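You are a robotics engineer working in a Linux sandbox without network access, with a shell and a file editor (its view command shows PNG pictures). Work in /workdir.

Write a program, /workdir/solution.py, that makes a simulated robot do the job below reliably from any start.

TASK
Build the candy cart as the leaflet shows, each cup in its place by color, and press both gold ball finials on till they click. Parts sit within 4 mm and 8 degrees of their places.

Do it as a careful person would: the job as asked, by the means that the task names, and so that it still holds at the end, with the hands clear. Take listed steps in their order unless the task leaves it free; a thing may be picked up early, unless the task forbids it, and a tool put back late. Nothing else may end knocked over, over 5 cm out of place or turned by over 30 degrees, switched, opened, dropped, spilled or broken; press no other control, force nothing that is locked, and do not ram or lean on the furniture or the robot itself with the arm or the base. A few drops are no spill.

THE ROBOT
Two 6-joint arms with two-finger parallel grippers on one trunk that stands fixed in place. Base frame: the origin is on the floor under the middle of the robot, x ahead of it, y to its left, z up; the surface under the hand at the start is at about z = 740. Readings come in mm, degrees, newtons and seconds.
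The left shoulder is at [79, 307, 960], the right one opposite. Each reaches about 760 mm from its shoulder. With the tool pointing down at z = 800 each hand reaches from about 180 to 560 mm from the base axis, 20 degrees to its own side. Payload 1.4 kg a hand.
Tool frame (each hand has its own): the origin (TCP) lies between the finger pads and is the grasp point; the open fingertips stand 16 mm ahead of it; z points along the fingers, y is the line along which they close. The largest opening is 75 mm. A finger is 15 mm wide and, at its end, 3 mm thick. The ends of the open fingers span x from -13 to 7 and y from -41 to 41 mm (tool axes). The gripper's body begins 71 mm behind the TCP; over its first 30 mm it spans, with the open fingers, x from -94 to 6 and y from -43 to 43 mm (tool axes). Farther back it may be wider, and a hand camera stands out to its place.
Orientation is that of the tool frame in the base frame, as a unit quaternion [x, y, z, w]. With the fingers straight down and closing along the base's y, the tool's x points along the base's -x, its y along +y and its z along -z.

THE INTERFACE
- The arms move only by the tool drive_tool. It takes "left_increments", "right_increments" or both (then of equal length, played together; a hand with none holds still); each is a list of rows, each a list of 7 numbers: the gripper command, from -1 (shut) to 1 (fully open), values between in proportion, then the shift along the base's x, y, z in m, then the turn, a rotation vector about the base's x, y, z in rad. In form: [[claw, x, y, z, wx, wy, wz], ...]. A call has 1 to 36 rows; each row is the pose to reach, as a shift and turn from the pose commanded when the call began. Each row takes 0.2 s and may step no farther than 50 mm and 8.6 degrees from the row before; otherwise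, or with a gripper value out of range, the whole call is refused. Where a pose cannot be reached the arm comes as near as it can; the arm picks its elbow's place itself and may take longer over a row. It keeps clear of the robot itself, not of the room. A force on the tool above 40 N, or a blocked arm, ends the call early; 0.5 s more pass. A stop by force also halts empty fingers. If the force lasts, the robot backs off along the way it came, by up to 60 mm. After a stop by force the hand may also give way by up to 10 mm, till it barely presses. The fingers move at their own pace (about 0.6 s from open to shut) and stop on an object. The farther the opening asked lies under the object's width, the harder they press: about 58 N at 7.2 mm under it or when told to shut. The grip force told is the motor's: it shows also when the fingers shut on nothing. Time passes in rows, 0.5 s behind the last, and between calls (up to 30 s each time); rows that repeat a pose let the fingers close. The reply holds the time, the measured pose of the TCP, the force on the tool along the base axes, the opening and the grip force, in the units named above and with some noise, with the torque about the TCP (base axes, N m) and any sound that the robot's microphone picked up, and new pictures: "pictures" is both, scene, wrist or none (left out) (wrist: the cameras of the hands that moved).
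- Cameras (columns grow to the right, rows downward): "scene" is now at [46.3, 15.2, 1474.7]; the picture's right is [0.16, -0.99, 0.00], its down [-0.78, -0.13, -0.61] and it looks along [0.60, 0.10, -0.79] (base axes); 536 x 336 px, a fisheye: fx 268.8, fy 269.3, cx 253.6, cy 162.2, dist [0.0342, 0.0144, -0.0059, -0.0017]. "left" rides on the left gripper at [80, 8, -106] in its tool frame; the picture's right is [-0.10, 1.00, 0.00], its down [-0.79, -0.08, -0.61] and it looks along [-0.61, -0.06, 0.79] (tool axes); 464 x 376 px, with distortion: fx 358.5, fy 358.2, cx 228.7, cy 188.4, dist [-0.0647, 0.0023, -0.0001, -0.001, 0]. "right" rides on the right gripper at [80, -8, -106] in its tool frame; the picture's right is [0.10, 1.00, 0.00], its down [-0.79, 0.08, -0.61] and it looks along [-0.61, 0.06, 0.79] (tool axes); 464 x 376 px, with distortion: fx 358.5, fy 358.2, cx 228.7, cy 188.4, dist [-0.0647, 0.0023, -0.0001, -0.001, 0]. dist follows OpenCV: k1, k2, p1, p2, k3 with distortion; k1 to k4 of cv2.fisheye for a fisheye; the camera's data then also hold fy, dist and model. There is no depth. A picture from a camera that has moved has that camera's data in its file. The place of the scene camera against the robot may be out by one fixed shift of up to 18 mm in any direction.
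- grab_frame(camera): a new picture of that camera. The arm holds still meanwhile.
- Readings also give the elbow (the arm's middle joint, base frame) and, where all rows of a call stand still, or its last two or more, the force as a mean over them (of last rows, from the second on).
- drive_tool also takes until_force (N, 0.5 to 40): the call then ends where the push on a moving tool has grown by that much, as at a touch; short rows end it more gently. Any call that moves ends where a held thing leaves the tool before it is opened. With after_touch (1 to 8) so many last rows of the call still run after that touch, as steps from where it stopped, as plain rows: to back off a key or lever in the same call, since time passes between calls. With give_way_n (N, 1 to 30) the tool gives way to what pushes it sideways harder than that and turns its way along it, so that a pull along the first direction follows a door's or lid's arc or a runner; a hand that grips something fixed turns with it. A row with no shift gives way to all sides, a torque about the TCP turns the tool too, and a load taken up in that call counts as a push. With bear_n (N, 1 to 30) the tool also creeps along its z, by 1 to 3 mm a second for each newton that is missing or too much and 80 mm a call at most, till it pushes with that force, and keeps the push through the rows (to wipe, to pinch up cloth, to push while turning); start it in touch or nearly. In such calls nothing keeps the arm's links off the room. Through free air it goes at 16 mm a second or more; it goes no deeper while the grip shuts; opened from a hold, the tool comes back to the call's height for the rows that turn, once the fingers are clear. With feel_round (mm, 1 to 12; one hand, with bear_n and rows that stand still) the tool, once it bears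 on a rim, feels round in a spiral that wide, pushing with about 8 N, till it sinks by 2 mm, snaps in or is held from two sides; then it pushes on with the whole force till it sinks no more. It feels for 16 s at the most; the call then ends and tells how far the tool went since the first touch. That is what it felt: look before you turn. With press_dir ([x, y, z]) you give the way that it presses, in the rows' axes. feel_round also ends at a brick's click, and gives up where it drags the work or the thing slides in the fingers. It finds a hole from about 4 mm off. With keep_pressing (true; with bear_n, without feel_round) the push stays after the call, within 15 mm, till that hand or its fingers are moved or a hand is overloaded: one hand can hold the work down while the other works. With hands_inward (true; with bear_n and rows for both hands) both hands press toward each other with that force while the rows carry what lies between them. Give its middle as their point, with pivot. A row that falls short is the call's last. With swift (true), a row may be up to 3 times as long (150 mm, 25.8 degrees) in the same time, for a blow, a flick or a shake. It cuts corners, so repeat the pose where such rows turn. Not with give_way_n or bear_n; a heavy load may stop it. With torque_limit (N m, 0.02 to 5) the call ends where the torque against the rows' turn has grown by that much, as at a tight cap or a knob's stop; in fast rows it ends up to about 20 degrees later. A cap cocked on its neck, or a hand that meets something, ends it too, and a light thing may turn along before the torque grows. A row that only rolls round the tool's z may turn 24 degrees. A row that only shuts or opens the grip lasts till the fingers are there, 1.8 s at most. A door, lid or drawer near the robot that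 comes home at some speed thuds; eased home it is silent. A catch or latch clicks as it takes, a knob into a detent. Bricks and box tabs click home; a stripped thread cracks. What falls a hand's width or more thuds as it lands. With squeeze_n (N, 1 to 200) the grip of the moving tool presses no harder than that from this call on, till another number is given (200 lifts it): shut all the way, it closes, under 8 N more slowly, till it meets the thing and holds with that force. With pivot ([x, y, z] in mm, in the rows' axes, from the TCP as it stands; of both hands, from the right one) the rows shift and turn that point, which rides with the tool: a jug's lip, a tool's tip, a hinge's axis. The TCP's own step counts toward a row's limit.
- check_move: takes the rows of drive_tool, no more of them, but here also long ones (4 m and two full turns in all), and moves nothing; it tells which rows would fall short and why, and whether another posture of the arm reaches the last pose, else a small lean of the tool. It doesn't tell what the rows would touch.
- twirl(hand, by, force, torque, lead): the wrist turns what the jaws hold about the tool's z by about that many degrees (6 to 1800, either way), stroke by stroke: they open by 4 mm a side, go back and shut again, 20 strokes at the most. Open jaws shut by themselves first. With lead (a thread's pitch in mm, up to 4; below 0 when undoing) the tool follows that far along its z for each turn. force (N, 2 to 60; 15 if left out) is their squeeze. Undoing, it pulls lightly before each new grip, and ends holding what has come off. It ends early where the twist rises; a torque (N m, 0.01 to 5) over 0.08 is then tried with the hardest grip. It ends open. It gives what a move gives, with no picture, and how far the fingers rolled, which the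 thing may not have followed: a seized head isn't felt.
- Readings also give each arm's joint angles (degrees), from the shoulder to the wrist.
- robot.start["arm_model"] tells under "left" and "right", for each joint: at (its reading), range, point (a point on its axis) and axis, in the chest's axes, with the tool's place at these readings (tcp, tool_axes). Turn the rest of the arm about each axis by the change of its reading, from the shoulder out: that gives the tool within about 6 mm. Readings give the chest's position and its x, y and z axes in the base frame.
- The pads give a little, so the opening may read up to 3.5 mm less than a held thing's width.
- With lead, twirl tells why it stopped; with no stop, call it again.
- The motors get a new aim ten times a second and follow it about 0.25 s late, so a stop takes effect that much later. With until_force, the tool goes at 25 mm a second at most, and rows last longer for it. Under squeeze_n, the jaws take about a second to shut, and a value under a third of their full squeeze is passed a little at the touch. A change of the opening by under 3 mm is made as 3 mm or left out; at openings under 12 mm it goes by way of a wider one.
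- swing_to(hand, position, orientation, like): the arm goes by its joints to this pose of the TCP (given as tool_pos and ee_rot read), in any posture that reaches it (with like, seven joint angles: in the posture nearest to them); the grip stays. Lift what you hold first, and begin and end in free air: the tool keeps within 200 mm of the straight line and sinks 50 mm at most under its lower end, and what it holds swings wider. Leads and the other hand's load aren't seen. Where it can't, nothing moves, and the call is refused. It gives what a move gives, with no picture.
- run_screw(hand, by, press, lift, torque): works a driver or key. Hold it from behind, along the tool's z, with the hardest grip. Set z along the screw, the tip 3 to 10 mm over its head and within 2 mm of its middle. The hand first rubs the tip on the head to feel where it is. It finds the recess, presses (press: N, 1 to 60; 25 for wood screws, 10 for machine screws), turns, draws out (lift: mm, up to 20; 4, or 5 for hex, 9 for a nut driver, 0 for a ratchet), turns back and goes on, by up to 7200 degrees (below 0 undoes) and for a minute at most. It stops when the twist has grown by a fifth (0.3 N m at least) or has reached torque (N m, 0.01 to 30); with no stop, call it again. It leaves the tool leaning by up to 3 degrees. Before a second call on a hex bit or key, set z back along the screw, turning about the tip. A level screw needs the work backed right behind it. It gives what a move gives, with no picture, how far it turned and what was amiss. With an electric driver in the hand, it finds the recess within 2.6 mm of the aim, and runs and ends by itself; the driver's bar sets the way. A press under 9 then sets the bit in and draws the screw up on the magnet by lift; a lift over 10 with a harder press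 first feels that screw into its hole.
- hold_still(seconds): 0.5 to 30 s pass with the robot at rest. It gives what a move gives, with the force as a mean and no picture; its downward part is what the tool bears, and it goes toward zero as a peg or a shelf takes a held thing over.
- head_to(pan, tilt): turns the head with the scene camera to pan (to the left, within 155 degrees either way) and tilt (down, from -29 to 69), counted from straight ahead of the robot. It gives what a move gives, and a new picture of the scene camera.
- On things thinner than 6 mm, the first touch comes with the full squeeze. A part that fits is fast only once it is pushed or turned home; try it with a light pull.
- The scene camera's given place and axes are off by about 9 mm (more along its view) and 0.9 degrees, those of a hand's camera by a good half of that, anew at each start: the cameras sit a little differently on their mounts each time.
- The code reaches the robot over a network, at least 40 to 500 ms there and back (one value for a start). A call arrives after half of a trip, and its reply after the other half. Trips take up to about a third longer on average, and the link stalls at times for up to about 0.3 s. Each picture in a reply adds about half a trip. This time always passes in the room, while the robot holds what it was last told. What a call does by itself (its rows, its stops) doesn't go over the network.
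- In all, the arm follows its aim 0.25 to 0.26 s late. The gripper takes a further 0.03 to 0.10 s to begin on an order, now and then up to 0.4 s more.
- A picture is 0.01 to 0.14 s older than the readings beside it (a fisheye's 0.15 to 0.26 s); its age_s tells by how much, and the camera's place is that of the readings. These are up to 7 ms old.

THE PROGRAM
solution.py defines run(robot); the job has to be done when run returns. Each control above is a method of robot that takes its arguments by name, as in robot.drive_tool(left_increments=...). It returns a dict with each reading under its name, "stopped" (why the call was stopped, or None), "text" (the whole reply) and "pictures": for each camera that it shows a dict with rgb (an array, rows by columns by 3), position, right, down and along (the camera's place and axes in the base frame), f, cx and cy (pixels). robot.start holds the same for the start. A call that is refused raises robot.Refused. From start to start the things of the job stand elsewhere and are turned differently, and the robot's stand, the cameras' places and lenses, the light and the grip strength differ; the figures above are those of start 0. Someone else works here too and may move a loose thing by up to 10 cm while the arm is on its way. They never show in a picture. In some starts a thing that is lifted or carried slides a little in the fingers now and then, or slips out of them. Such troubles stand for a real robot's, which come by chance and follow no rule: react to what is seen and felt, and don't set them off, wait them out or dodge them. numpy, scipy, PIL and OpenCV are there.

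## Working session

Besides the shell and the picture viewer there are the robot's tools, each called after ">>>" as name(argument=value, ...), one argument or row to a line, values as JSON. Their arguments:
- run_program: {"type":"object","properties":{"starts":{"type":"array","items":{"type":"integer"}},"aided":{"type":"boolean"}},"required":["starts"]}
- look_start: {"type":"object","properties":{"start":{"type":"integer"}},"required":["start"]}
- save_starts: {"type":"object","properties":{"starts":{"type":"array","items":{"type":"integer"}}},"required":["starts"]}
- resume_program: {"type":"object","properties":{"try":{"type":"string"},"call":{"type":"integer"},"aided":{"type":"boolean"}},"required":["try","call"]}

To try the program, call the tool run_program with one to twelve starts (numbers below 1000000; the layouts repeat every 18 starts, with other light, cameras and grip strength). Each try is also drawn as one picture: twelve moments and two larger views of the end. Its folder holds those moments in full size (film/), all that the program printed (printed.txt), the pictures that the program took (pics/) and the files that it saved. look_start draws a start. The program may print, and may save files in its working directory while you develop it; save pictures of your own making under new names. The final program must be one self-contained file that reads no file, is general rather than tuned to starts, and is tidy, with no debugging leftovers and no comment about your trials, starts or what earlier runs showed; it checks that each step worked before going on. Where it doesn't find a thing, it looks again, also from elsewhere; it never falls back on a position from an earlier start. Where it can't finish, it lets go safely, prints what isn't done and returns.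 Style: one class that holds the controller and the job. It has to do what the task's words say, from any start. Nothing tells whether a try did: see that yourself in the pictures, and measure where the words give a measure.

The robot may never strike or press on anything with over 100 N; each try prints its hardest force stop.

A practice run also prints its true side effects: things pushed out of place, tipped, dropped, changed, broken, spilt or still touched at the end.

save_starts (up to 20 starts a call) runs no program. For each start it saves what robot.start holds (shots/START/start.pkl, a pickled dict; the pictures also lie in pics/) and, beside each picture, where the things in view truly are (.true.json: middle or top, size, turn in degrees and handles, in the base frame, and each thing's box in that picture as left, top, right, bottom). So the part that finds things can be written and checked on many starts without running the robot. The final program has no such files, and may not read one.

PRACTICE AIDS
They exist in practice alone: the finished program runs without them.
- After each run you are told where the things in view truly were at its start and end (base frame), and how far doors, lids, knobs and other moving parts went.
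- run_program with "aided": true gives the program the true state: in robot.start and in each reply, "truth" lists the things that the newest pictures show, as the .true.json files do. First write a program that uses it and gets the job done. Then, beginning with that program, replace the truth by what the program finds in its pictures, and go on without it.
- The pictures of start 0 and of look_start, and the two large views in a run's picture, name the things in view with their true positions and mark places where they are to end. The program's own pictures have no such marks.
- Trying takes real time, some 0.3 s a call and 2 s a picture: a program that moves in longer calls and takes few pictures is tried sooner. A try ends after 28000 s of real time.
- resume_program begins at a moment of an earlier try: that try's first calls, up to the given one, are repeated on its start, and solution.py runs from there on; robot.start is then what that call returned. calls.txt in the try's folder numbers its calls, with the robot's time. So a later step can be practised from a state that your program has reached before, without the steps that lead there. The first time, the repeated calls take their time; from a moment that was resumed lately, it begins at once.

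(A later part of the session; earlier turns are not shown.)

```bash
cd /workdir; ls; ls tmp | head -100; wc -l src/*.py tmp/src/*.py 2>/dev/null; cat cfg.json tmp/cfg.json 2>/dev/null
```

```text
pics
runs
shots
solution.py
src
start0
tmp
P_canopy.pkl
P_cradle.pkl
P_deck.pkl
P_finger.pkl
P_handle.pkl
P_pin.pkl
P_rail.pkl
P_upright.pkl
P_wheel.pkl
_cls.py
a.png
a1.py
a2.py
a3.py
a4.py
a_play.py
a_rep.py
a_rep2.py
ana.py
ana2.py
ana2_0.pkl
ana2_15.pkl
ana3.py
b.png
ballset.py
base0.py
bl.py
build.py
c2.py
c3.py
c4.py
cal010.pkl
cal1.py
cal2.py
cal3.py
cal4.py
cal4_0.pkl
cal4_1.pkl
cal5.py
cal6.py
cfg.json
cfg.sh
cl0.pkl
cl9.pkl
cups.py
deckposes.pkl
deckposes2.pkl
det.py
dev.py
dry.py
e1.py
e10.py
e11.py
e12.py
e13.py
e14.py
e15.py
e16.py
e17.py
e18.py
e19.py
e2.py
e20.py
e21.py
e22.py
e23.py
e24.py
e25.py
e26.py
e27.py
e28.py
e29.py
e3.py
e30.py
e31.py
e32.py
e33.py
e34.py
e35.py
e36.py
e4.py
e5.py
e6.py
e7.py
e8.py
e9.py
ed.py
end.py
ex_ball.py
ex_ball2.py
f2.py
f3.py
f4.py
fall.py
final_049.py
fine1.py
inhand.py
kin.py
lag.py
layouts.py
   116 src/p1_math.py
    86 src/p2_mesh.py
   390 src/p3_vision.py
   274 src/p4_kit.py
   144 src/p5_arm.py
   138 src/q1_belief.py
    92 src/q2_move.py
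   292 src/q3_look.py
   297 src/q4_plan.py
   256 src/q5_hand.py
   225 src/q6_job.py
     4 src/q7_run.py
  2314 total
{"drop":{"wheel":0.25,"pin":0.35,"handle":0.3,"teal":0.12,"orange":0.12,"purple":0.12,"rail":0.3,"upright":0.3,"canopy":0.1,"ball":0.6,"board":0.3}}
```

```bash
cd /workdir; cat src/p1_math.py src/p2_mesh.py src/p3_vision.py
```

```text
"""Builds the candy cart with two arms.

The hand cameras' pictures are matched with models of the parts. The deck is stood where both arms reach its seats,
the parts are fitted in the leaflet's order, and each step is checked by sight, by the fingers' opening or by its click.
"""
import collections
import contextlib
import copy
import functools
import itertools
from types import SimpleNamespace

import cv2
import numpy as np
from scipy.linalg import block_diag
from scipy.ndimage import distance_transform_edt
from scipy.sparse import coo_matrix
from scipy.sparse.csgraph import connected_components, dijkstra
from scipy.spatial import ConvexHull
from scipy.spatial.transform import Rotation

# ---------------------------------------------------------------- rigid motions (mm, degrees)

X, Y, Z = np.eye(3)
norm, inv = np.linalg.norm, np.linalg.inv


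def unit(v):
    v = np.asarray(v, float)
    return v / np.maximum(norm(v, axis=-1, keepdims=True), 1e-12)


def skew(v):
    return np.array([[0, -v[2], v[1]], [v[2], 0, -v[0]], [-v[1], v[0], 0.0]])


def pose(position=(0, 0, 0), rotation=None):
    frame = np.eye(4)
    frame[:3, 3] = position
    if rotation is not None:
        frame[:3, :3] = rotation
    return frame


def shift(x=0.0, y=0.0, z=0.0):
    return pose((x, y, z))


def turn(axis, degrees=None):
    """A turn about an axis; without degrees, the axis is a rotation vector in radians."""
    size = np.sqrt(np.dot(axis, axis))
    angle = size if degrees is None else np.radians(degrees)
    k = skew(np.divide(axis, max(size, 1e-12)))
    return pose(rotation=np.eye(3) + np.sin(angle) * k + (1 - np.cos(angle)) * k @ k)


def turn_vector(frame):
    r = frame[:3, :3]
    v = np.array([r[2, 1] - r[1, 2], r[0, 2] - r[2, 0], r[1, 0] - r[0, 1]]) / 2
    sine, cosine = np.sqrt(v @ v), (np.trace(r) - 1) / 2
    if cosine < -0.99:
        return Rotation.from_matrix(r).as_rotvec()
    return v * (np.arctan2(sine, cosine) / sine if sine > 1e-9 else 1.0)


def moved(frame, step):
    """The frame after a step (shift, rotation vector) given in its own axes."""
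    return frame @ pose(step[:3]) @ turn(step[3:])


def step_between(a, b):
    relative = inv(a) @ b
    return np.r_[relative[:3, 3], turn_vector(relative)]


def gap(a, b):
    """Distance and angle between two frames."""
    step = step_between(a, b)
    return norm(step[:3]), np.degrees(norm(step[3:]))


def carry(frame, points):
    return np.asarray(points, float) @ frame[:3, :3].T + frame[:3, 3]


def carry_all(frames, points):
    return points @ frames[:, :3, :3].transpose(0, 2, 1) + frames[:, None, :3, 3]


def heading(frame):
    return np.degrees(np.arctan2(frame[1, 0], frame[0, 0]))


def wrap(degrees, period=360):
    return (degrees + period / 2) % period - period / 2


def aligning(a, b):
    """The smallest turn that takes direction a to direction b."""
    axis = np.cross(unit(a), unit(b))
    if norm(axis) < 1e-9:
        axis = np.cross(a, [0.3, 0.5, 0.8])
    return turn(axis, np.degrees(np.arccos(np.clip(unit(a) @ unit(b), -1, 1))))


def spread(mm, degrees):
    """The covariance of a step with these standard deviations."""
    return np.diag(np.r_[np.broadcast_to(mm, 3), np.radians(np.broadcast_to(degrees, 3))] ** 2)


def adjoint(frame):
    """Takes a step in the axes of `frame` to the same motion in the axes of its parent."""
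    r = frame[:3, :3]
    return np.block([[r, skew(frame[:3, 3]) @ r], [np.zeros((3, 3)), r]])


# ---------------------------------------------------------------- building shapes
# A face is (outlines, colour): the first outline runs anticlockwise, the others are holes.

def ring(radius, x=0.0, y=0.0, count=24, start=0, end=None):
    angles = np.radians(np.arange(count) * 360 / count if end is None else np.linspace(start, end, count))
    return np.c_[x + radius * np.cos(angles), y + radius * np.sin(angles)]


def directions(count):
    """Directions spread evenly over the sphere, from straight up to straight down."""
    heights = np.linspace(1, -1, count)
    return np.c_[np.sqrt(1 - heights ** 2)[:, None] * ring(1, count=count, end=137.5 * (count - 1)), heights]


def oblong(length, width, x=0.0, y=0.0, corner=0.0):
    signs = ((1, 1), (-1, 1), (-1, -1), (1, -1))
    return np.vstack([ring(corner, x + a * (length / 2 - corner), y + b * (width / 2 - corner),
                           5 if corner else 1, 90 * k, 90 * k + 90) for k, (a, b) in enumerate(signs)])


def mirrored(half):
    """A whole outline from its right half, which runs upward."""
    half = np.array(half, float)
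    return np.vstack([half, (half[half[:, 0] > 0] * [-1, 1])[::-1]])


def at_height(outline, z):
    return np.c_[outline, np.full(len(outline), z)]


def prism(outline, low, high, colour, rim=None, holes=()):
    outlines = [np.array(outline, float)] + [np.array(hole, float)[::-1] for hole in holes]
    faces = [([at_height(o, high) for o in outlines], colour),
             ([at_height(o[::-1], low) for o in outlines], colour)]
    for o in outlines:
        for a, b in zip(o, np.roll(o, -1, axis=0)):
            faces.append(([np.array([[*a, low], [*b, low], [*b, high], [*a, high]])], rim or colour))
    return faces


def lathe(profile, colour, count=24):
    """A turned body from (radius, height) points, which run upward on its outside."""
    faces = []
    for (r0, z0), (r1, z1) in zip(profile, profile[1:]):
        a, b = at_height(ring(r0, count=count), z0), at_height(ring(r1, count=count), z1)
        if z0 == z1:
            outlines = [a, b[::-1]] if r0 > r1 else [b[::-1], a]
            faces.append((outlines[:2 if min(r0, r1) else 1], colour))
        else:
            faces += [([np.array([a[k - 1], a[k], b[k], b[k - 1]])], colour) for k in range(count)]
    return faces


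def placed(frame, faces):
    return [([carry(frame, o) for o in outlines], colour) for outlines, colour in faces]


def solid(faces):
    """Joins faces into a mesh that knows its edges and its smooth patches."""
    index, points, loops, normals, owners = {}, [], [], [], {}
    for number, (outlines, _) in enumerate(faces):
        loops.append([])
        for outline in outlines:
            loop = [index.setdefault(tuple(key), len(index)) for key in np.round(outline * 100).astype(int)]
            for k, point in zip(loop, outline):
                if k == len(points):
                    points.append(point)
            loops[-1].append(np.array(loop))
            for a, b in zip(loop, loop[1:] + loop[:1]):
                if a != b:
                    owners.setdefault((min(a, b), max(a, b)), []).append(number)
        normals.append(np.cross(outlines[0], np.roll(outlines[0], -1, axis=0)).sum(0))
    points, normals = np.array(points), unit(normals)
    colours = np.array([colour for _, colour in faces], float)
    ends = np.array(list(owners))
    sides = np.array([(o[0], o[-1]) for o in owners.values()])
    one, two = sides.T
    smooth = ((normals[one] * normals[two]).sum(1) > 0.82) & (colours[one] == colours[two]).all(1) & (one != two)
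    links = coo_matrix((np.ones(smooth.sum()), (one[smooth], two[smooth])), (len(faces),) * 2)
    return SimpleNamespace(points=points, loops=loops, normals=normals, colours=colours, ends=ends, sides=sides,
                           anchors=points[[face[0][0] for face in loops]], smooth=smooth,
                           patches=connected_components(links, directed=False)[1],
                           corners=np.concatenate([face[0] for face in loops]),
                           starts=np.cumsum([0] + [len(face[0]) for face in loops[:-1]]))


# ---------------------------------------------------------------- fitting shapes to pictures
# A body is (mesh, frame), with the frame given in the camera's axes.

MAT = (84, 104, 87)


def make_view(picture):
    """A picture without its lens distortion, with the gradients that the edge fits need."""
    height, width = picture["rgb"].shape[:2]
    lens = np.array([[picture["f"], 0, picture["cx"]], [0, picture.get("fy", picture["f"]), picture["cy"]], [0, 0, 1.0]])
    dist = np.array(picture.get("dist", np.zeros(5)), float)
    fisheye = picture.get("model") == "fisheye"
    f = picture["f"] * (1.15 if fisheye else 1)
    size = (int(width * 1.6), int(height * 1.45)) if fisheye else (width + 16, height + 12)
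    centre = np.array([picture["cx"] / width * size[0], picture["cy"] / height * size[1]])
    pinhole = np.array([[f, 0, centre[0]], [0, f, centre[1]], [0, 0, 1.0]])
    u, v = (cv2.fisheye if fisheye else cv2).initUndistortRectifyMap(lens, dist, np.eye(3), pinhole, size, cv2.CV_32FC1)
    image = cv2.remap(picture["rgb"].astype(np.float32), u, v, cv2.INTER_CUBIC, borderMode=cv2.BORDER_REPLICATE)
    image = cv2.GaussianBlur(np.maximum(image, 0), (0, 0), 0.7)
    level = cv2.GaussianBlur(image.mean(2), (0, 0), 2.0)[..., None] + 20
    slopes = [cv2.Scharr(image, cv2.CV_32F, a, 1 - a) / 32 for a in (1, 0)]
    axes = Rotation.from_matrix(np.array([picture[k] for k in ("right", "down", "along")]).T).as_matrix()
    return SimpleNamespace(image=image, level=level, slopes=slopes, f=f, centre=centre, size=np.array(size),
                           valid=(u > 1) & (u < width - 2) & (v > 1) & (v < height - 2),
                           frame=pose(picture["position"], axes))


def project(view, points):
    return points[..., :2] / np.maximum(points[..., 2:], 1.0) * view.f + view.centre


def rays(view, pixels):
    flat = (np.asarray(pixels, float) - view.centre) / view.f
    return np.concatenate([flat, np.ones(flat.shape[:-1] + (1,))], -1)


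def pick(image, pixels):
    """Values of an image between its pixels."""
    flat = pixels.reshape(len(pixels), -1, 2).astype(np.float32)
    values = cv2.remap(image, flat, None, cv2.INTER_LINEAR, borderMode=cv2.BORDER_REPLICATE)
    return values.reshape(pixels.shape[:-1] + (-1,))


def render(view, bodies, onto=None):
    """Draws bodies: for each pixel its nearness (1 / depth) and the face seen there (0 is the bare table)."""
    if onto is None:
        onto = SimpleNamespace(near=np.zeros(view.valid.shape, np.float32), face=np.zeros(view.valid.shape, np.int32),
                               colours=np.array([MAT], float), patches=np.zeros(1, int))
    near, seen, colours, patches, firsts = onto.near.copy(), onto.face.copy(), [onto.colours], [onto.patches], []
    across, down = [((np.arange(n) - c) / view.f).astype(np.float32) for n, c in zip(view.size, view.centre)]
    for mesh, frame in bodies:
        first = sum(map(len, patches))
        firsts.append(first)
        points, normals = carry(frame, mesh.points), mesh.normals @ frame[:3, :3].T
        offsets = (normals * carry(frame, mesh.anchors)).sum(1)
        colours.append(mesh.colours * (0.48 + 0.52 * np.maximum(normals @ view.frame[2, :3], -0.2))[:, None])
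        patches.append(mesh.patches + first)
        pixels = np.c_[project(view, points), points[:, 2]]
        low, high = [op.reduceat(pixels[mesh.corners], mesh.starts) for op in (np.minimum, np.maximum)]
        boxes = np.c_[np.maximum(low[:, :2], 0), np.minimum(high[:, :2] + 2, view.size)].astype(int)
        fine = np.round(np.clip(pixels[:, :2], -3e4, 3e4) * 16).astype(np.int32)
        for k in np.flatnonzero((offsets < 0) & (low[:, 2] > 8) & (boxes[:, :2] < boxes[:, 2:]).all(1)):
            x0, y0, x1, y1 = boxes[k]
            mask = np.zeros((y1 - y0, x1 - x0), np.uint8)
            cv2.fillPoly(mask, [fine[loop] - (16 * x0, 16 * y0) for loop in mesh.loops[k]], 1, shift=4)
            a, b, c = (normals[k] / offsets[k]).tolist()
            nearness = np.minimum((a * across[x0:x1] + c) + b * down[y0:y1, None], 1 / low[k, 2])
            front = (nearness > near[y0:y1, x0:x1]) & mask.view(bool)
            near[y0:y1, x0:x1][front] = nearness[front]
            seen[y0:y1, x0:x1][front] = first + k
    return SimpleNamespace(near=near, face=seen, colours=np.vstack(colours), patches=np.concatenate(patches), firsts=firsts)


def tinted(colours):
    """Colours with their tint enlarged, since light and shade change it least."""
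    grey = colours.mean(-1, keepdims=True)
    return grey + 2.5 * (colours - grey)


def visible_edges(view, bodies, drawn, spacing):
    """Points along the edges that the drawing shows, with their normals and the step in colour expected there."""
    found = []
    for (mesh, frame), first in zip(bodies, drawn.firsts):
        points = carry(frame, mesh.points)
        front = ((mesh.normals @ frame[:3, :3].T) * carry(frame, mesh.anchors)).sum(1) < 0
        one, two = front[mesh.sides.T]
        edges = np.flatnonzero(np.where(mesh.smooth, one != two, one | two) & (points[mesh.ends, 2] > 8).all(1))
        a, b = points[mesh.ends[edges].T]
        runs = project(view, b) - project(view, a)
        lengths = np.minimum(norm(runs, axis=1), 900) + 1e-6
        marks = np.arange(spacing / 2, lengths.sum(), spacing)
        k = np.searchsorted(np.cumsum(lengths), marks)
        part = 1 - (np.cumsum(lengths)[k] - marks) / lengths[k]
        spots = a[k] + part[:, None] * (b - a)[k]
        normals = unit(runs[k, ::-1] * [1, -1])
        beside = np.round(project(view, spots) + np.array([-1.7, 1.7])[:, None, None] * normals).astype(int)
        u, v = np.clip(beside, 0, view.size - 1).transpose(2, 0, 1)
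        faces = drawn.face[v, u]
        patches, own = drawn.patches[faces], mesh.patches[mesh.sides[edges[k]].T] + first
        mine = (patches == own[0]) | (patches == own[1])
        keep = (view.valid[v, u] & (drawn.near[v, u] * (spots[:, 2] - np.where(mine, 12, 3)) < 1)).all(0)
        keep &= (patches[0] != patches[1]) & mine.any(0)
        colours = drawn.colours[faces]
        step = tinted(colours[1] - colours[0]) / (colours.mean((0, 2))[:, None] + 20)
        found.append([value[keep] for value in (spots, normals, step)])
    spots, normals, step = map(np.concatenate, zip(*found))
    return SimpleNamespace(spots=spots, normals=normals, step=step)


def edge_strength(view, edges, pixels):
    """How well the picture shows each edge at its row of pixels (0 to 1), and the size of the gradient there."""
    gx, gy = pick(view.slopes[0], pixels), pick(view.slopes[1], pixels)
    nx, ny = edges.normals.T[:, :, None, None]
    across, along = tinted(gx * nx + gy * ny), tinted(gy * nx - gx * ny)
    size = np.sqrt((across ** 2).sum(2)) + 1e-6
    contrast = size / pick(view.level, pixels)[..., 0]
    agreement = (across * unit(edges.step)[:, None]).sum(2) / size
    doubt = 0.1 + 0.6 * np.exp(-(edges.step ** 2).sum(1) / 0.25)[:, None]
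    straight = size ** 2 / (size ** 2 + 2 * (along ** 2).sum(2))
    return contrast ** 2 / (contrast ** 2 + 0.006) * straight * (doubt + (1 - doubt) * np.clip(agreement + 0.3, 0, 1)), size


def edge_peaks(view, edges, reach):
    """The three likeliest places of each edge along its normal: offsets in pixels, and strengths."""
    offsets = np.arange(-reach - 1, reach + 2.0)
    pixels = project(view, edges.spots)[:, None] + offsets[:, None] * edges.normals[:, None]
< truncated lines 329-346 >
... much it counts."""
    likely = strengths * np.exp(-0.5 * (misses / width) ** 2)
    total = likely.sum(1) + 1e-9
    return (likely * misses).sum(1) / total, total / (total + 0.25)


def settle(view, edges, drawn_at, frame, guess, stiffness, reach):
    """Moves a frame till the edges, which were drawn at another frame, lie on the picture's."""
    local = carry(inv(drawn_at), edges.spots)
    edges = SimpleNamespace(spots=carry(frame, local), normals=edges.normals, step=edges.step)
    origin = project(view, edges.spots)
    places, strengths = edge_peaks(view, edges, reach)
    for width in np.geomspace(max(reach / 2, 1.2), 0.8, 4 + reach):
        now = ((project(view, carry(frame, local)) - origin) * edges.normals).sum(1)
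        misses, weights = match_weights(places - now[:, None], strengths, width)
        jacobian = edge_jacobian(view, frame, local, edges.normals)
        weighted = jacobian.T * weights / (1.5 * width) ** 2
        information = weighted @ jacobian + stiffness
        frame = moved(frame, np.linalg.solve(information, weighted @ misses + stiffness @ step_between(frame, guess)))
    off = step_between(frame, guess)
    hits = (strengths * np.exp(-0.5 * (places - now[:, None]) ** 2)).max(1)
    return SimpleNamespace(frame=frame, cov=inv(information), score=hits.mean(), count=len(hits), strain=off @ stiffness @ off)


def best_shifts(view, edges, reach, count):
    """The shifts in the picture at which the edges match best."""
    stride = 2 if reach > 8 else 1
    steps = np.arange(-(reach // stride), reach // stride + 1) * stride
    shifts = np.stack(np.meshgrid(steps, steps), -1).reshape(-1, 2)
    some = np.linspace(0, len(edges.spots) - 1, min(len(edges.spots), 130)).astype(int)
    few = SimpleNamespace(normals=edges.normals[some], step=edges.step[some])
    scores = edge_strength(view, few, project(view, edges.spots[some])[:, None] + shifts)[0].mean(0)
    table = cv2.GaussianBlur(scores.reshape(len(steps), -1), (0, 0), 0.7)
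    peaks = np.flatnonzero(table == cv2.dilate(table, np.ones((5, 5))))
    return shifts[peaks[np.argsort(-table.ravel()[peaks])[:count]]]


def merit(result):
    return result.score - 0.004 * result.strain


def fit(view, parts, guess, cov, behind=None, search=0, start=None):
    """Fits rigid parts, each a (mesh, place), whose common frame is near `guess` with covariance `cov`.

    `behind` is a drawing of everything else; `search` is how many pixels the guess may be off.
    The result holds the frame, its covariance and a score: the share of the edges that were found.
    """
    stiffness = inv(cov)
    result = SimpleNamespace(frame=guess if start is None else start)
    for k, reach in enumerate((12, 6, 4, 3)[0 if search > 15 else 1 if search else 2:]):
        frame = result.frame
        bodies = [(mesh, frame @ place) for mesh, place in parts]
        edges = visible_edges(view, bodies, render(view, bodies, behind), 3.0)
        if len(edges.spots) < 8:
            return SimpleNamespace(frame=guess, cov=cov, score=0.0, count=0, strain=0.0)
        starts = [frame]
        if search and not k:
            depth = np.median(edges.spots[:, 2])
            starts = [shift(*(s * depth / view.f)) @ frame for s in best_shifts(view, edges, int(search), 4)]
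        result = max((settle(view, edges, frame, begin, guess, stiffness, reach) for begin in starts), key=merit)
    return result


def edge_count(view, body, behind):
    """How many of a body's edge points a picture shows, at the best shift of a few pixels; those that it lacks count against it."""
    edges = visible_edges(view, [body], render(view, [body], behind), 2.0)
    pixels = project(view, edges.spots)[:, None] + list(itertools.product(range(-3, 4), repeat=2))
    return (edge_strength(view, edges, pixels)[0] - 0.33).sum(0).max() if len(pixels) else 0.0


# ---------------------------------------------------------------- searching the table by colour

WORKPLACE = np.array([(165, -580), (860, 580)])


def around(frame):
    """The part of the workplace in which to look for a thing that was last at this frame."""
    return np.clip(frame[:2, 3], WORKPLACE[0] + 170, WORKPLACE[1] - 170) + [[-170], [170]]


def balanced(view):
    """The logarithm of a picture that is balanced on the green mat."""
    logs = np.log(view.image + 10)
    excess = np.where(view.valid, logs[..., 1] - np.maximum(logs[..., 0], logs[..., 2]), -1)
    green = excess >= min(0.06, np.percentile(excess, 97))
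    return logs - np.float32(np.median(logs[green], 0) - np.log(np.add(MAT, 10)))


def likeness(tones, colour):
    """How much each pixel looks like a colour, or like its pixel in a drawing (0 to 1)."""
    wanted, third = np.log(np.float32(colour) + 10), np.full(3, 1 / 3, np.float32)
    miss, vivid = tones - wanted, wanted - np.log(np.float32(MAT) + 10)
    light, leeway = miss @ third, 0.012 + 0.25 * (vivid ** 2 @ third - (vivid @ third) ** 2)
    return np.exp((light ** 2 - miss ** 2 @ third) / leeway - light ** 2 / 0.4)


def make_sight(view, camera, drawn):
    """What a search needs of a picture: how well the known things explain each pixel, and up to what height they hide it."""
    tones, (width, height) = balanced(view), view.size
    light = tones.mean(2)
    usual = likeness(tones, MAT) * np.exp(100 * (cv2.blur(light, (5, 5)) ** 2 - cv2.blur(light ** 2, (5, 5))))
    known = cv2.dilate(drawn.near, np.ones((5, 5))) > 0
    for offset in ((0, 0), (2, 2), (2, -2), (-2, 2), (-2, -2)):
        usual[known] = np.maximum(usual[known], likeness(tones[known], drawn.colours[np.roll(drawn.face, offset, (0, 1))[known]]))
    lines = rays(view, np.stack(np.meshgrid(range(width), range(height)), -1)) @ camera[:3, :3].T
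    heights = np.where(drawn.near > 0, camera[2, 3] + lines[..., 2] / np.maximum(drawn.near, 1e-6), 0)
    return SimpleNamespace(tones=tones, usual=usual, heights=np.where(view.valid, cv2.dilate(heights, np.ones((5, 5))), np.inf),
                           ground=camera[:3, 3] + lines * (TABLE - camera[2, 3]) / np.minimum(lines[..., 2:], -1e-3),
                           lens=np.c_[np.diag([view.f, view.f, 0])[:, :2], [*view.centre, 1]] @ inv(camera)[:3],
                           eye=camera[:3, 3], f=view.f, drawn=drawn)


def table_outline(sight):
    """The part of the table that a picture shows, as rows (x, y, 1) that give a point's distance inside each edge."""
    grid = np.array([[5, 0, 100], [0, 5, -700], [0, 0, TABLE], [0, 0, 1.0]])
    green = np.float32((sight.tones[..., 1] - sight.tones[..., ::2].max(2) > 0.08) & (sight.heights < TABLE))
    green = cv2.warpPerspective(green, sight.lens @ grid, (160, 280), flags=cv2.WARP_INVERSE_MAP) > 0.5
    _, labels, sizes, _ = cv2.connectedComponentsWithStats(cv2.morphologyEx(np.uint8(green), cv2.MORPH_OPEN, np.ones((5, 5))))
    return -ConvexHull(np.argwhere((labels > 0) & (sizes[labels, 4] > 400))[:, ::-1] * 5 + grid[:2, 2]).equations


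def inland(table, points):
    """For each row of points, how far they keep inside the table's edges."""
    return (points[..., :2] @ table[:, :2].T + table[:, 2]).min((-2, -1))


def plan_view(bodies, cell):
    """A drawing of bodies from far above, with the point that each pixel shows."""
    view = SimpleNamespace(f=2e4 / cell, centre=np.array([110, 110]), size=np.array([221, 221]),
                           valid=np.ones((221, 221), bool), frame=shift(z=2e4) @ turn(X, 180))
    drawn = render(view, [(mesh, inv(view.frame) @ frame) for mesh, frame in bodies])
    v, u = np.mgrid[-110:111, -110:111]
    drawn.points = np.dstack([cell * u, -cell * v, 2e4 - 1 / np.maximum(drawn.near, 1e-9)])
    return drawn


def probes(bodies, radius):
    """Points that tell bodies from above, as (x, y, z, colour, inside): some on them, and some around them."""
    cell = max(radius / 50, 0.7)
    drawn = plan_view(bodies, cell)
    away, (rows, columns) = distance_transform_edt(drawn.face == 0, return_indices=True)
    found = []
    for inside, mask, count in ((True, away == 0, 60), (False, np.abs(away * cell - 6 - radius / 20) < cell, 30)):
        v, u = np.nonzero(mask)
        for k in np.random.default_rng(0).permutation(len(v))[:count]:
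            nearest = rows[v[k], u[k]], columns[v[k], u[k]]
            colour = tuple(np.round(drawn.colours[drawn.face[nearest]] / 12) * 12)
            found.append((*drawn.points[v[k], u[k], :2], 6 * round(drawn.points[nearest][2] / 6), colour, inside))
    return found


def sweep(sights, bodies, radius, period, area):
    """The likeliest places of bodies within an area, as (score, frame)."""
    cell = np.clip(radius / 14, 2.5, 8)
    border = int(2.2 * radius / cell) + 4
    inner = (np.ptp(area, axis=0) / cell).astype(int)
    corner, points = area[0] - border * cell, probes(bodies, radius)
    maps = {point[2:]: np.zeros((*(inner[::-1] + 2 * border), 2), np.float32) for point in points}
    for sight in sights:
        evidence = {colour: likeness(sight.tones, colour) - sight.usual for colour in {point[3] for point in points}}
        for (z, colour, inside), total in maps.items():
            plane = sight.lens @ [[cell, 0, corner[0]], [0, cell, corner[1]], [0, 0, z], [0, 0, 1]]
            clear = np.float32(sight.heights < z)
            total += cv2.warpPerspective(np.dstack([evidence[colour] * clear * (1 if inside else -1), clear]), plane,
                                         total.shape[1::-1], flags=cv2.WARP_INVERSE_MAP | cv2.INTER_LINEAR)
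    maps = {key: total[..., 0] / np.maximum(total[..., 1], min(len(sights), 1.6)) for key, total in maps.items()}
    yaws, scores = np.arange(0, period, np.clip(500 / radius, 4, 20)), []
    for yaw in yaws:
        parts = np.zeros((2, *inner[::-1]), np.float32)
        for point in points:
            u, v = np.round(turn(Z, yaw)[:2, :2] @ point[:2] / cell).astype(int) + border
            parts[int(point[4])] += maps[point[2:]][v:v + inner[1], u:u + inner[0]]
        scores.append(parts[1] / 90 + np.minimum(parts[0] / 90, parts[1] / 120))
    scores, places, crowded = np.array(scores), [], np.zeros(inner[::-1])
    for _ in range(10):
        k, v, u = np.unravel_index((scores - crowded).argmax(), scores.shape)
        crowded += 0.06 * (norm(np.indices(crowded.shape).T - [v, u], axis=2).T < 80 / cell)
        places.append((scores[k, v, u], shift(*area[0] + cell * np.array([u, v])) @ turn(Z, yaws[k])))
        near = int(max(radius / 4, 14) / cell)
        scores[np.abs(wrap(yaws - yaws[k], period)) < 50, max(v - near, 0):v + near + 1, max(u - near, 0):u + near + 1] = -1
    return places


def skin(shape, random):
    """Points all over a thing, given from its middle and in random order, and the faces on which they lie."""
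    points, faces = [], []
    for side in (turn(axis, angle) for axis, angle in ((X, 0), (X, 90), (X, 180), (X, 270), (Y, 90), (Y, 270))):
        drawn = plan_view([(shape.mesh, side @ pose(-shape.middle))], shape.radius / 100)
        points.append(carry(inv(side), drawn.points[drawn.face > 0]))
        faces.append(drawn.face[drawn.face > 0] - 1)
    some = random.permutation(sum(map(len, faces)))[:400]
    return np.vstack(points)[some], np.concatenate(faces)[some]


def jolted(frames, mm, radians, random):
    """The frames, each shifted and turned at random by about so much."""
    steps = np.tile(np.eye(4), (len(frames), 1, 1))
    sizes = np.exp(random.normal(0, 0.7, (len(frames), 1)))
    steps[:, :3, 3] = random.normal(0, mm, (len(frames), 3)) * sizes
    steps[:, :3, :3] = Rotation.from_rotvec(random.normal(0, radians, (len(frames), 3)) * sizes).as_matrix()
    return frames @ steps


def tumble(sights, shape, area, table, random):
    """The likeliest places of a thing that may lie any way up and on anything, as (score, frame).
    Many frames are tried; the best of them then creep to where the thing covers most of its colours."""
    points, faces = skin(shape, random)
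    colours, tints = np.unique(shape.colours[faces], axis=0, return_inverse=True)
    evidence = []
    for sight in sights:
        usual = np.maximum(sight.usual, 0.8 * likeness(sight.tones, 0.5 * sight.drawn.colours[sight.drawn.face]))
        layers = np.dstack([likeness(sight.tones, shade * colour) - usual for colour in colours for shade in (0.45, 0.85)])
        evidence.append(np.where(inland(table, sight.ground[..., None, None, :]) > 8, layers, np.minimum(layers, 0)))

    def scores(frames, maps, count):
        spots, normals = carry_all(frames, points[:count]), shape.mesh.normals[faces[:count]] @ frames[:, :3, :3].transpose(0, 2, 1)
        layers = 2 * tints.ravel()[:count] + (normals[..., 2] > 0.35)
        total = -np.maximum(TABLE - 2 - spots[..., 2].min(1), 0) / 30
        for sight, image in zip(sights, maps):
            pixels = spots @ sight.lens[:, :3].T + sight.lens[:, 3]
            u, v = np.clip(pixels[..., :2] / np.maximum(pixels[..., 2:], 1), 0, np.array(image.shape[1::-1]) - 1).astype(int).transpose(2, 0, 1)
            facing = np.maximum(normals @ unit(sight.eye - frames[:, :3, 3])[..., None], 0)[..., 0]
            total += 4 * (facing * image[v, u, layers] * (spots[..., 2] > sight.heights[v, u] - 4)).mean(1) / len(sights)
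        return total

    frames = np.tile(np.eye(4), (int(np.ptp(area, axis=0).prod() / 5), 1, 1))
    frames[:, :3, :3] = Rotation.from_quat(random.normal(size=(len(frames), 4))).as_matrix()
    frames[:, :3, 3] = np.c_[random.uniform(*area, (len(frames), 2)), TABLE + 5 + random.exponential(35, len(frames))]
    for size, kept, count in ((0.2, 400, 40), (0.1, 200, 80), (0.04, 80, 160), (0.015, 30, 400)):
        blurs = [size * max(shape.radius, 30) * sight.f / norm(sight.eye - [*area.mean(0), TABLE]) for sight in sights]
        maps = [cv2.GaussianBlur(np.maximum(image, -0.0015 / size ** 2), (0, 0), max(blur / 2, 0.5))
                for image, blur in zip(evidence, blurs)]
        frames, crowds = frames[np.argsort(-scores(frames, maps, count))], collections.defaultdict(itertools.count)
        ranks = np.array([next(crowds[tuple(cell)]) for cell in frames[:, :2, 3] // 50])
        frames = frames[np.argsort(ranks > kept / 4, kind="stable")[:kept]]
        for _ in range(16):
            tries = np.concatenate([frames, jolted(np.tile(frames, (11, 1, 1)), size * max(shape.radius, 20) / 2, size * 1.5, random)])
            best = scores(tries, maps, count).reshape(12, -1).argmax(0)
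            frames = tries.reshape(12, -1, 4, 4)[best, np.arange(kept)]
    flips = np.array([SAME] + [turn(axis, angle) for axis in (X, Y, Z) for angle in (90, 180, 270)])
    frames, places = (frames[:, None] @ flips).reshape(-1, 4, 4), []
    for score, frame in sorted(zip(scores(frames, maps, count), frames @ pose(-shape.middle)), key=lambda place: -place[0]):
        if len(places) < 12 and all(norm((frame @ shape.turns - other) * [20, 20, 20, 1], axis=(1, 2)).min() > 14 for _, other in places):
            places.append((score, frame))
    return places
```

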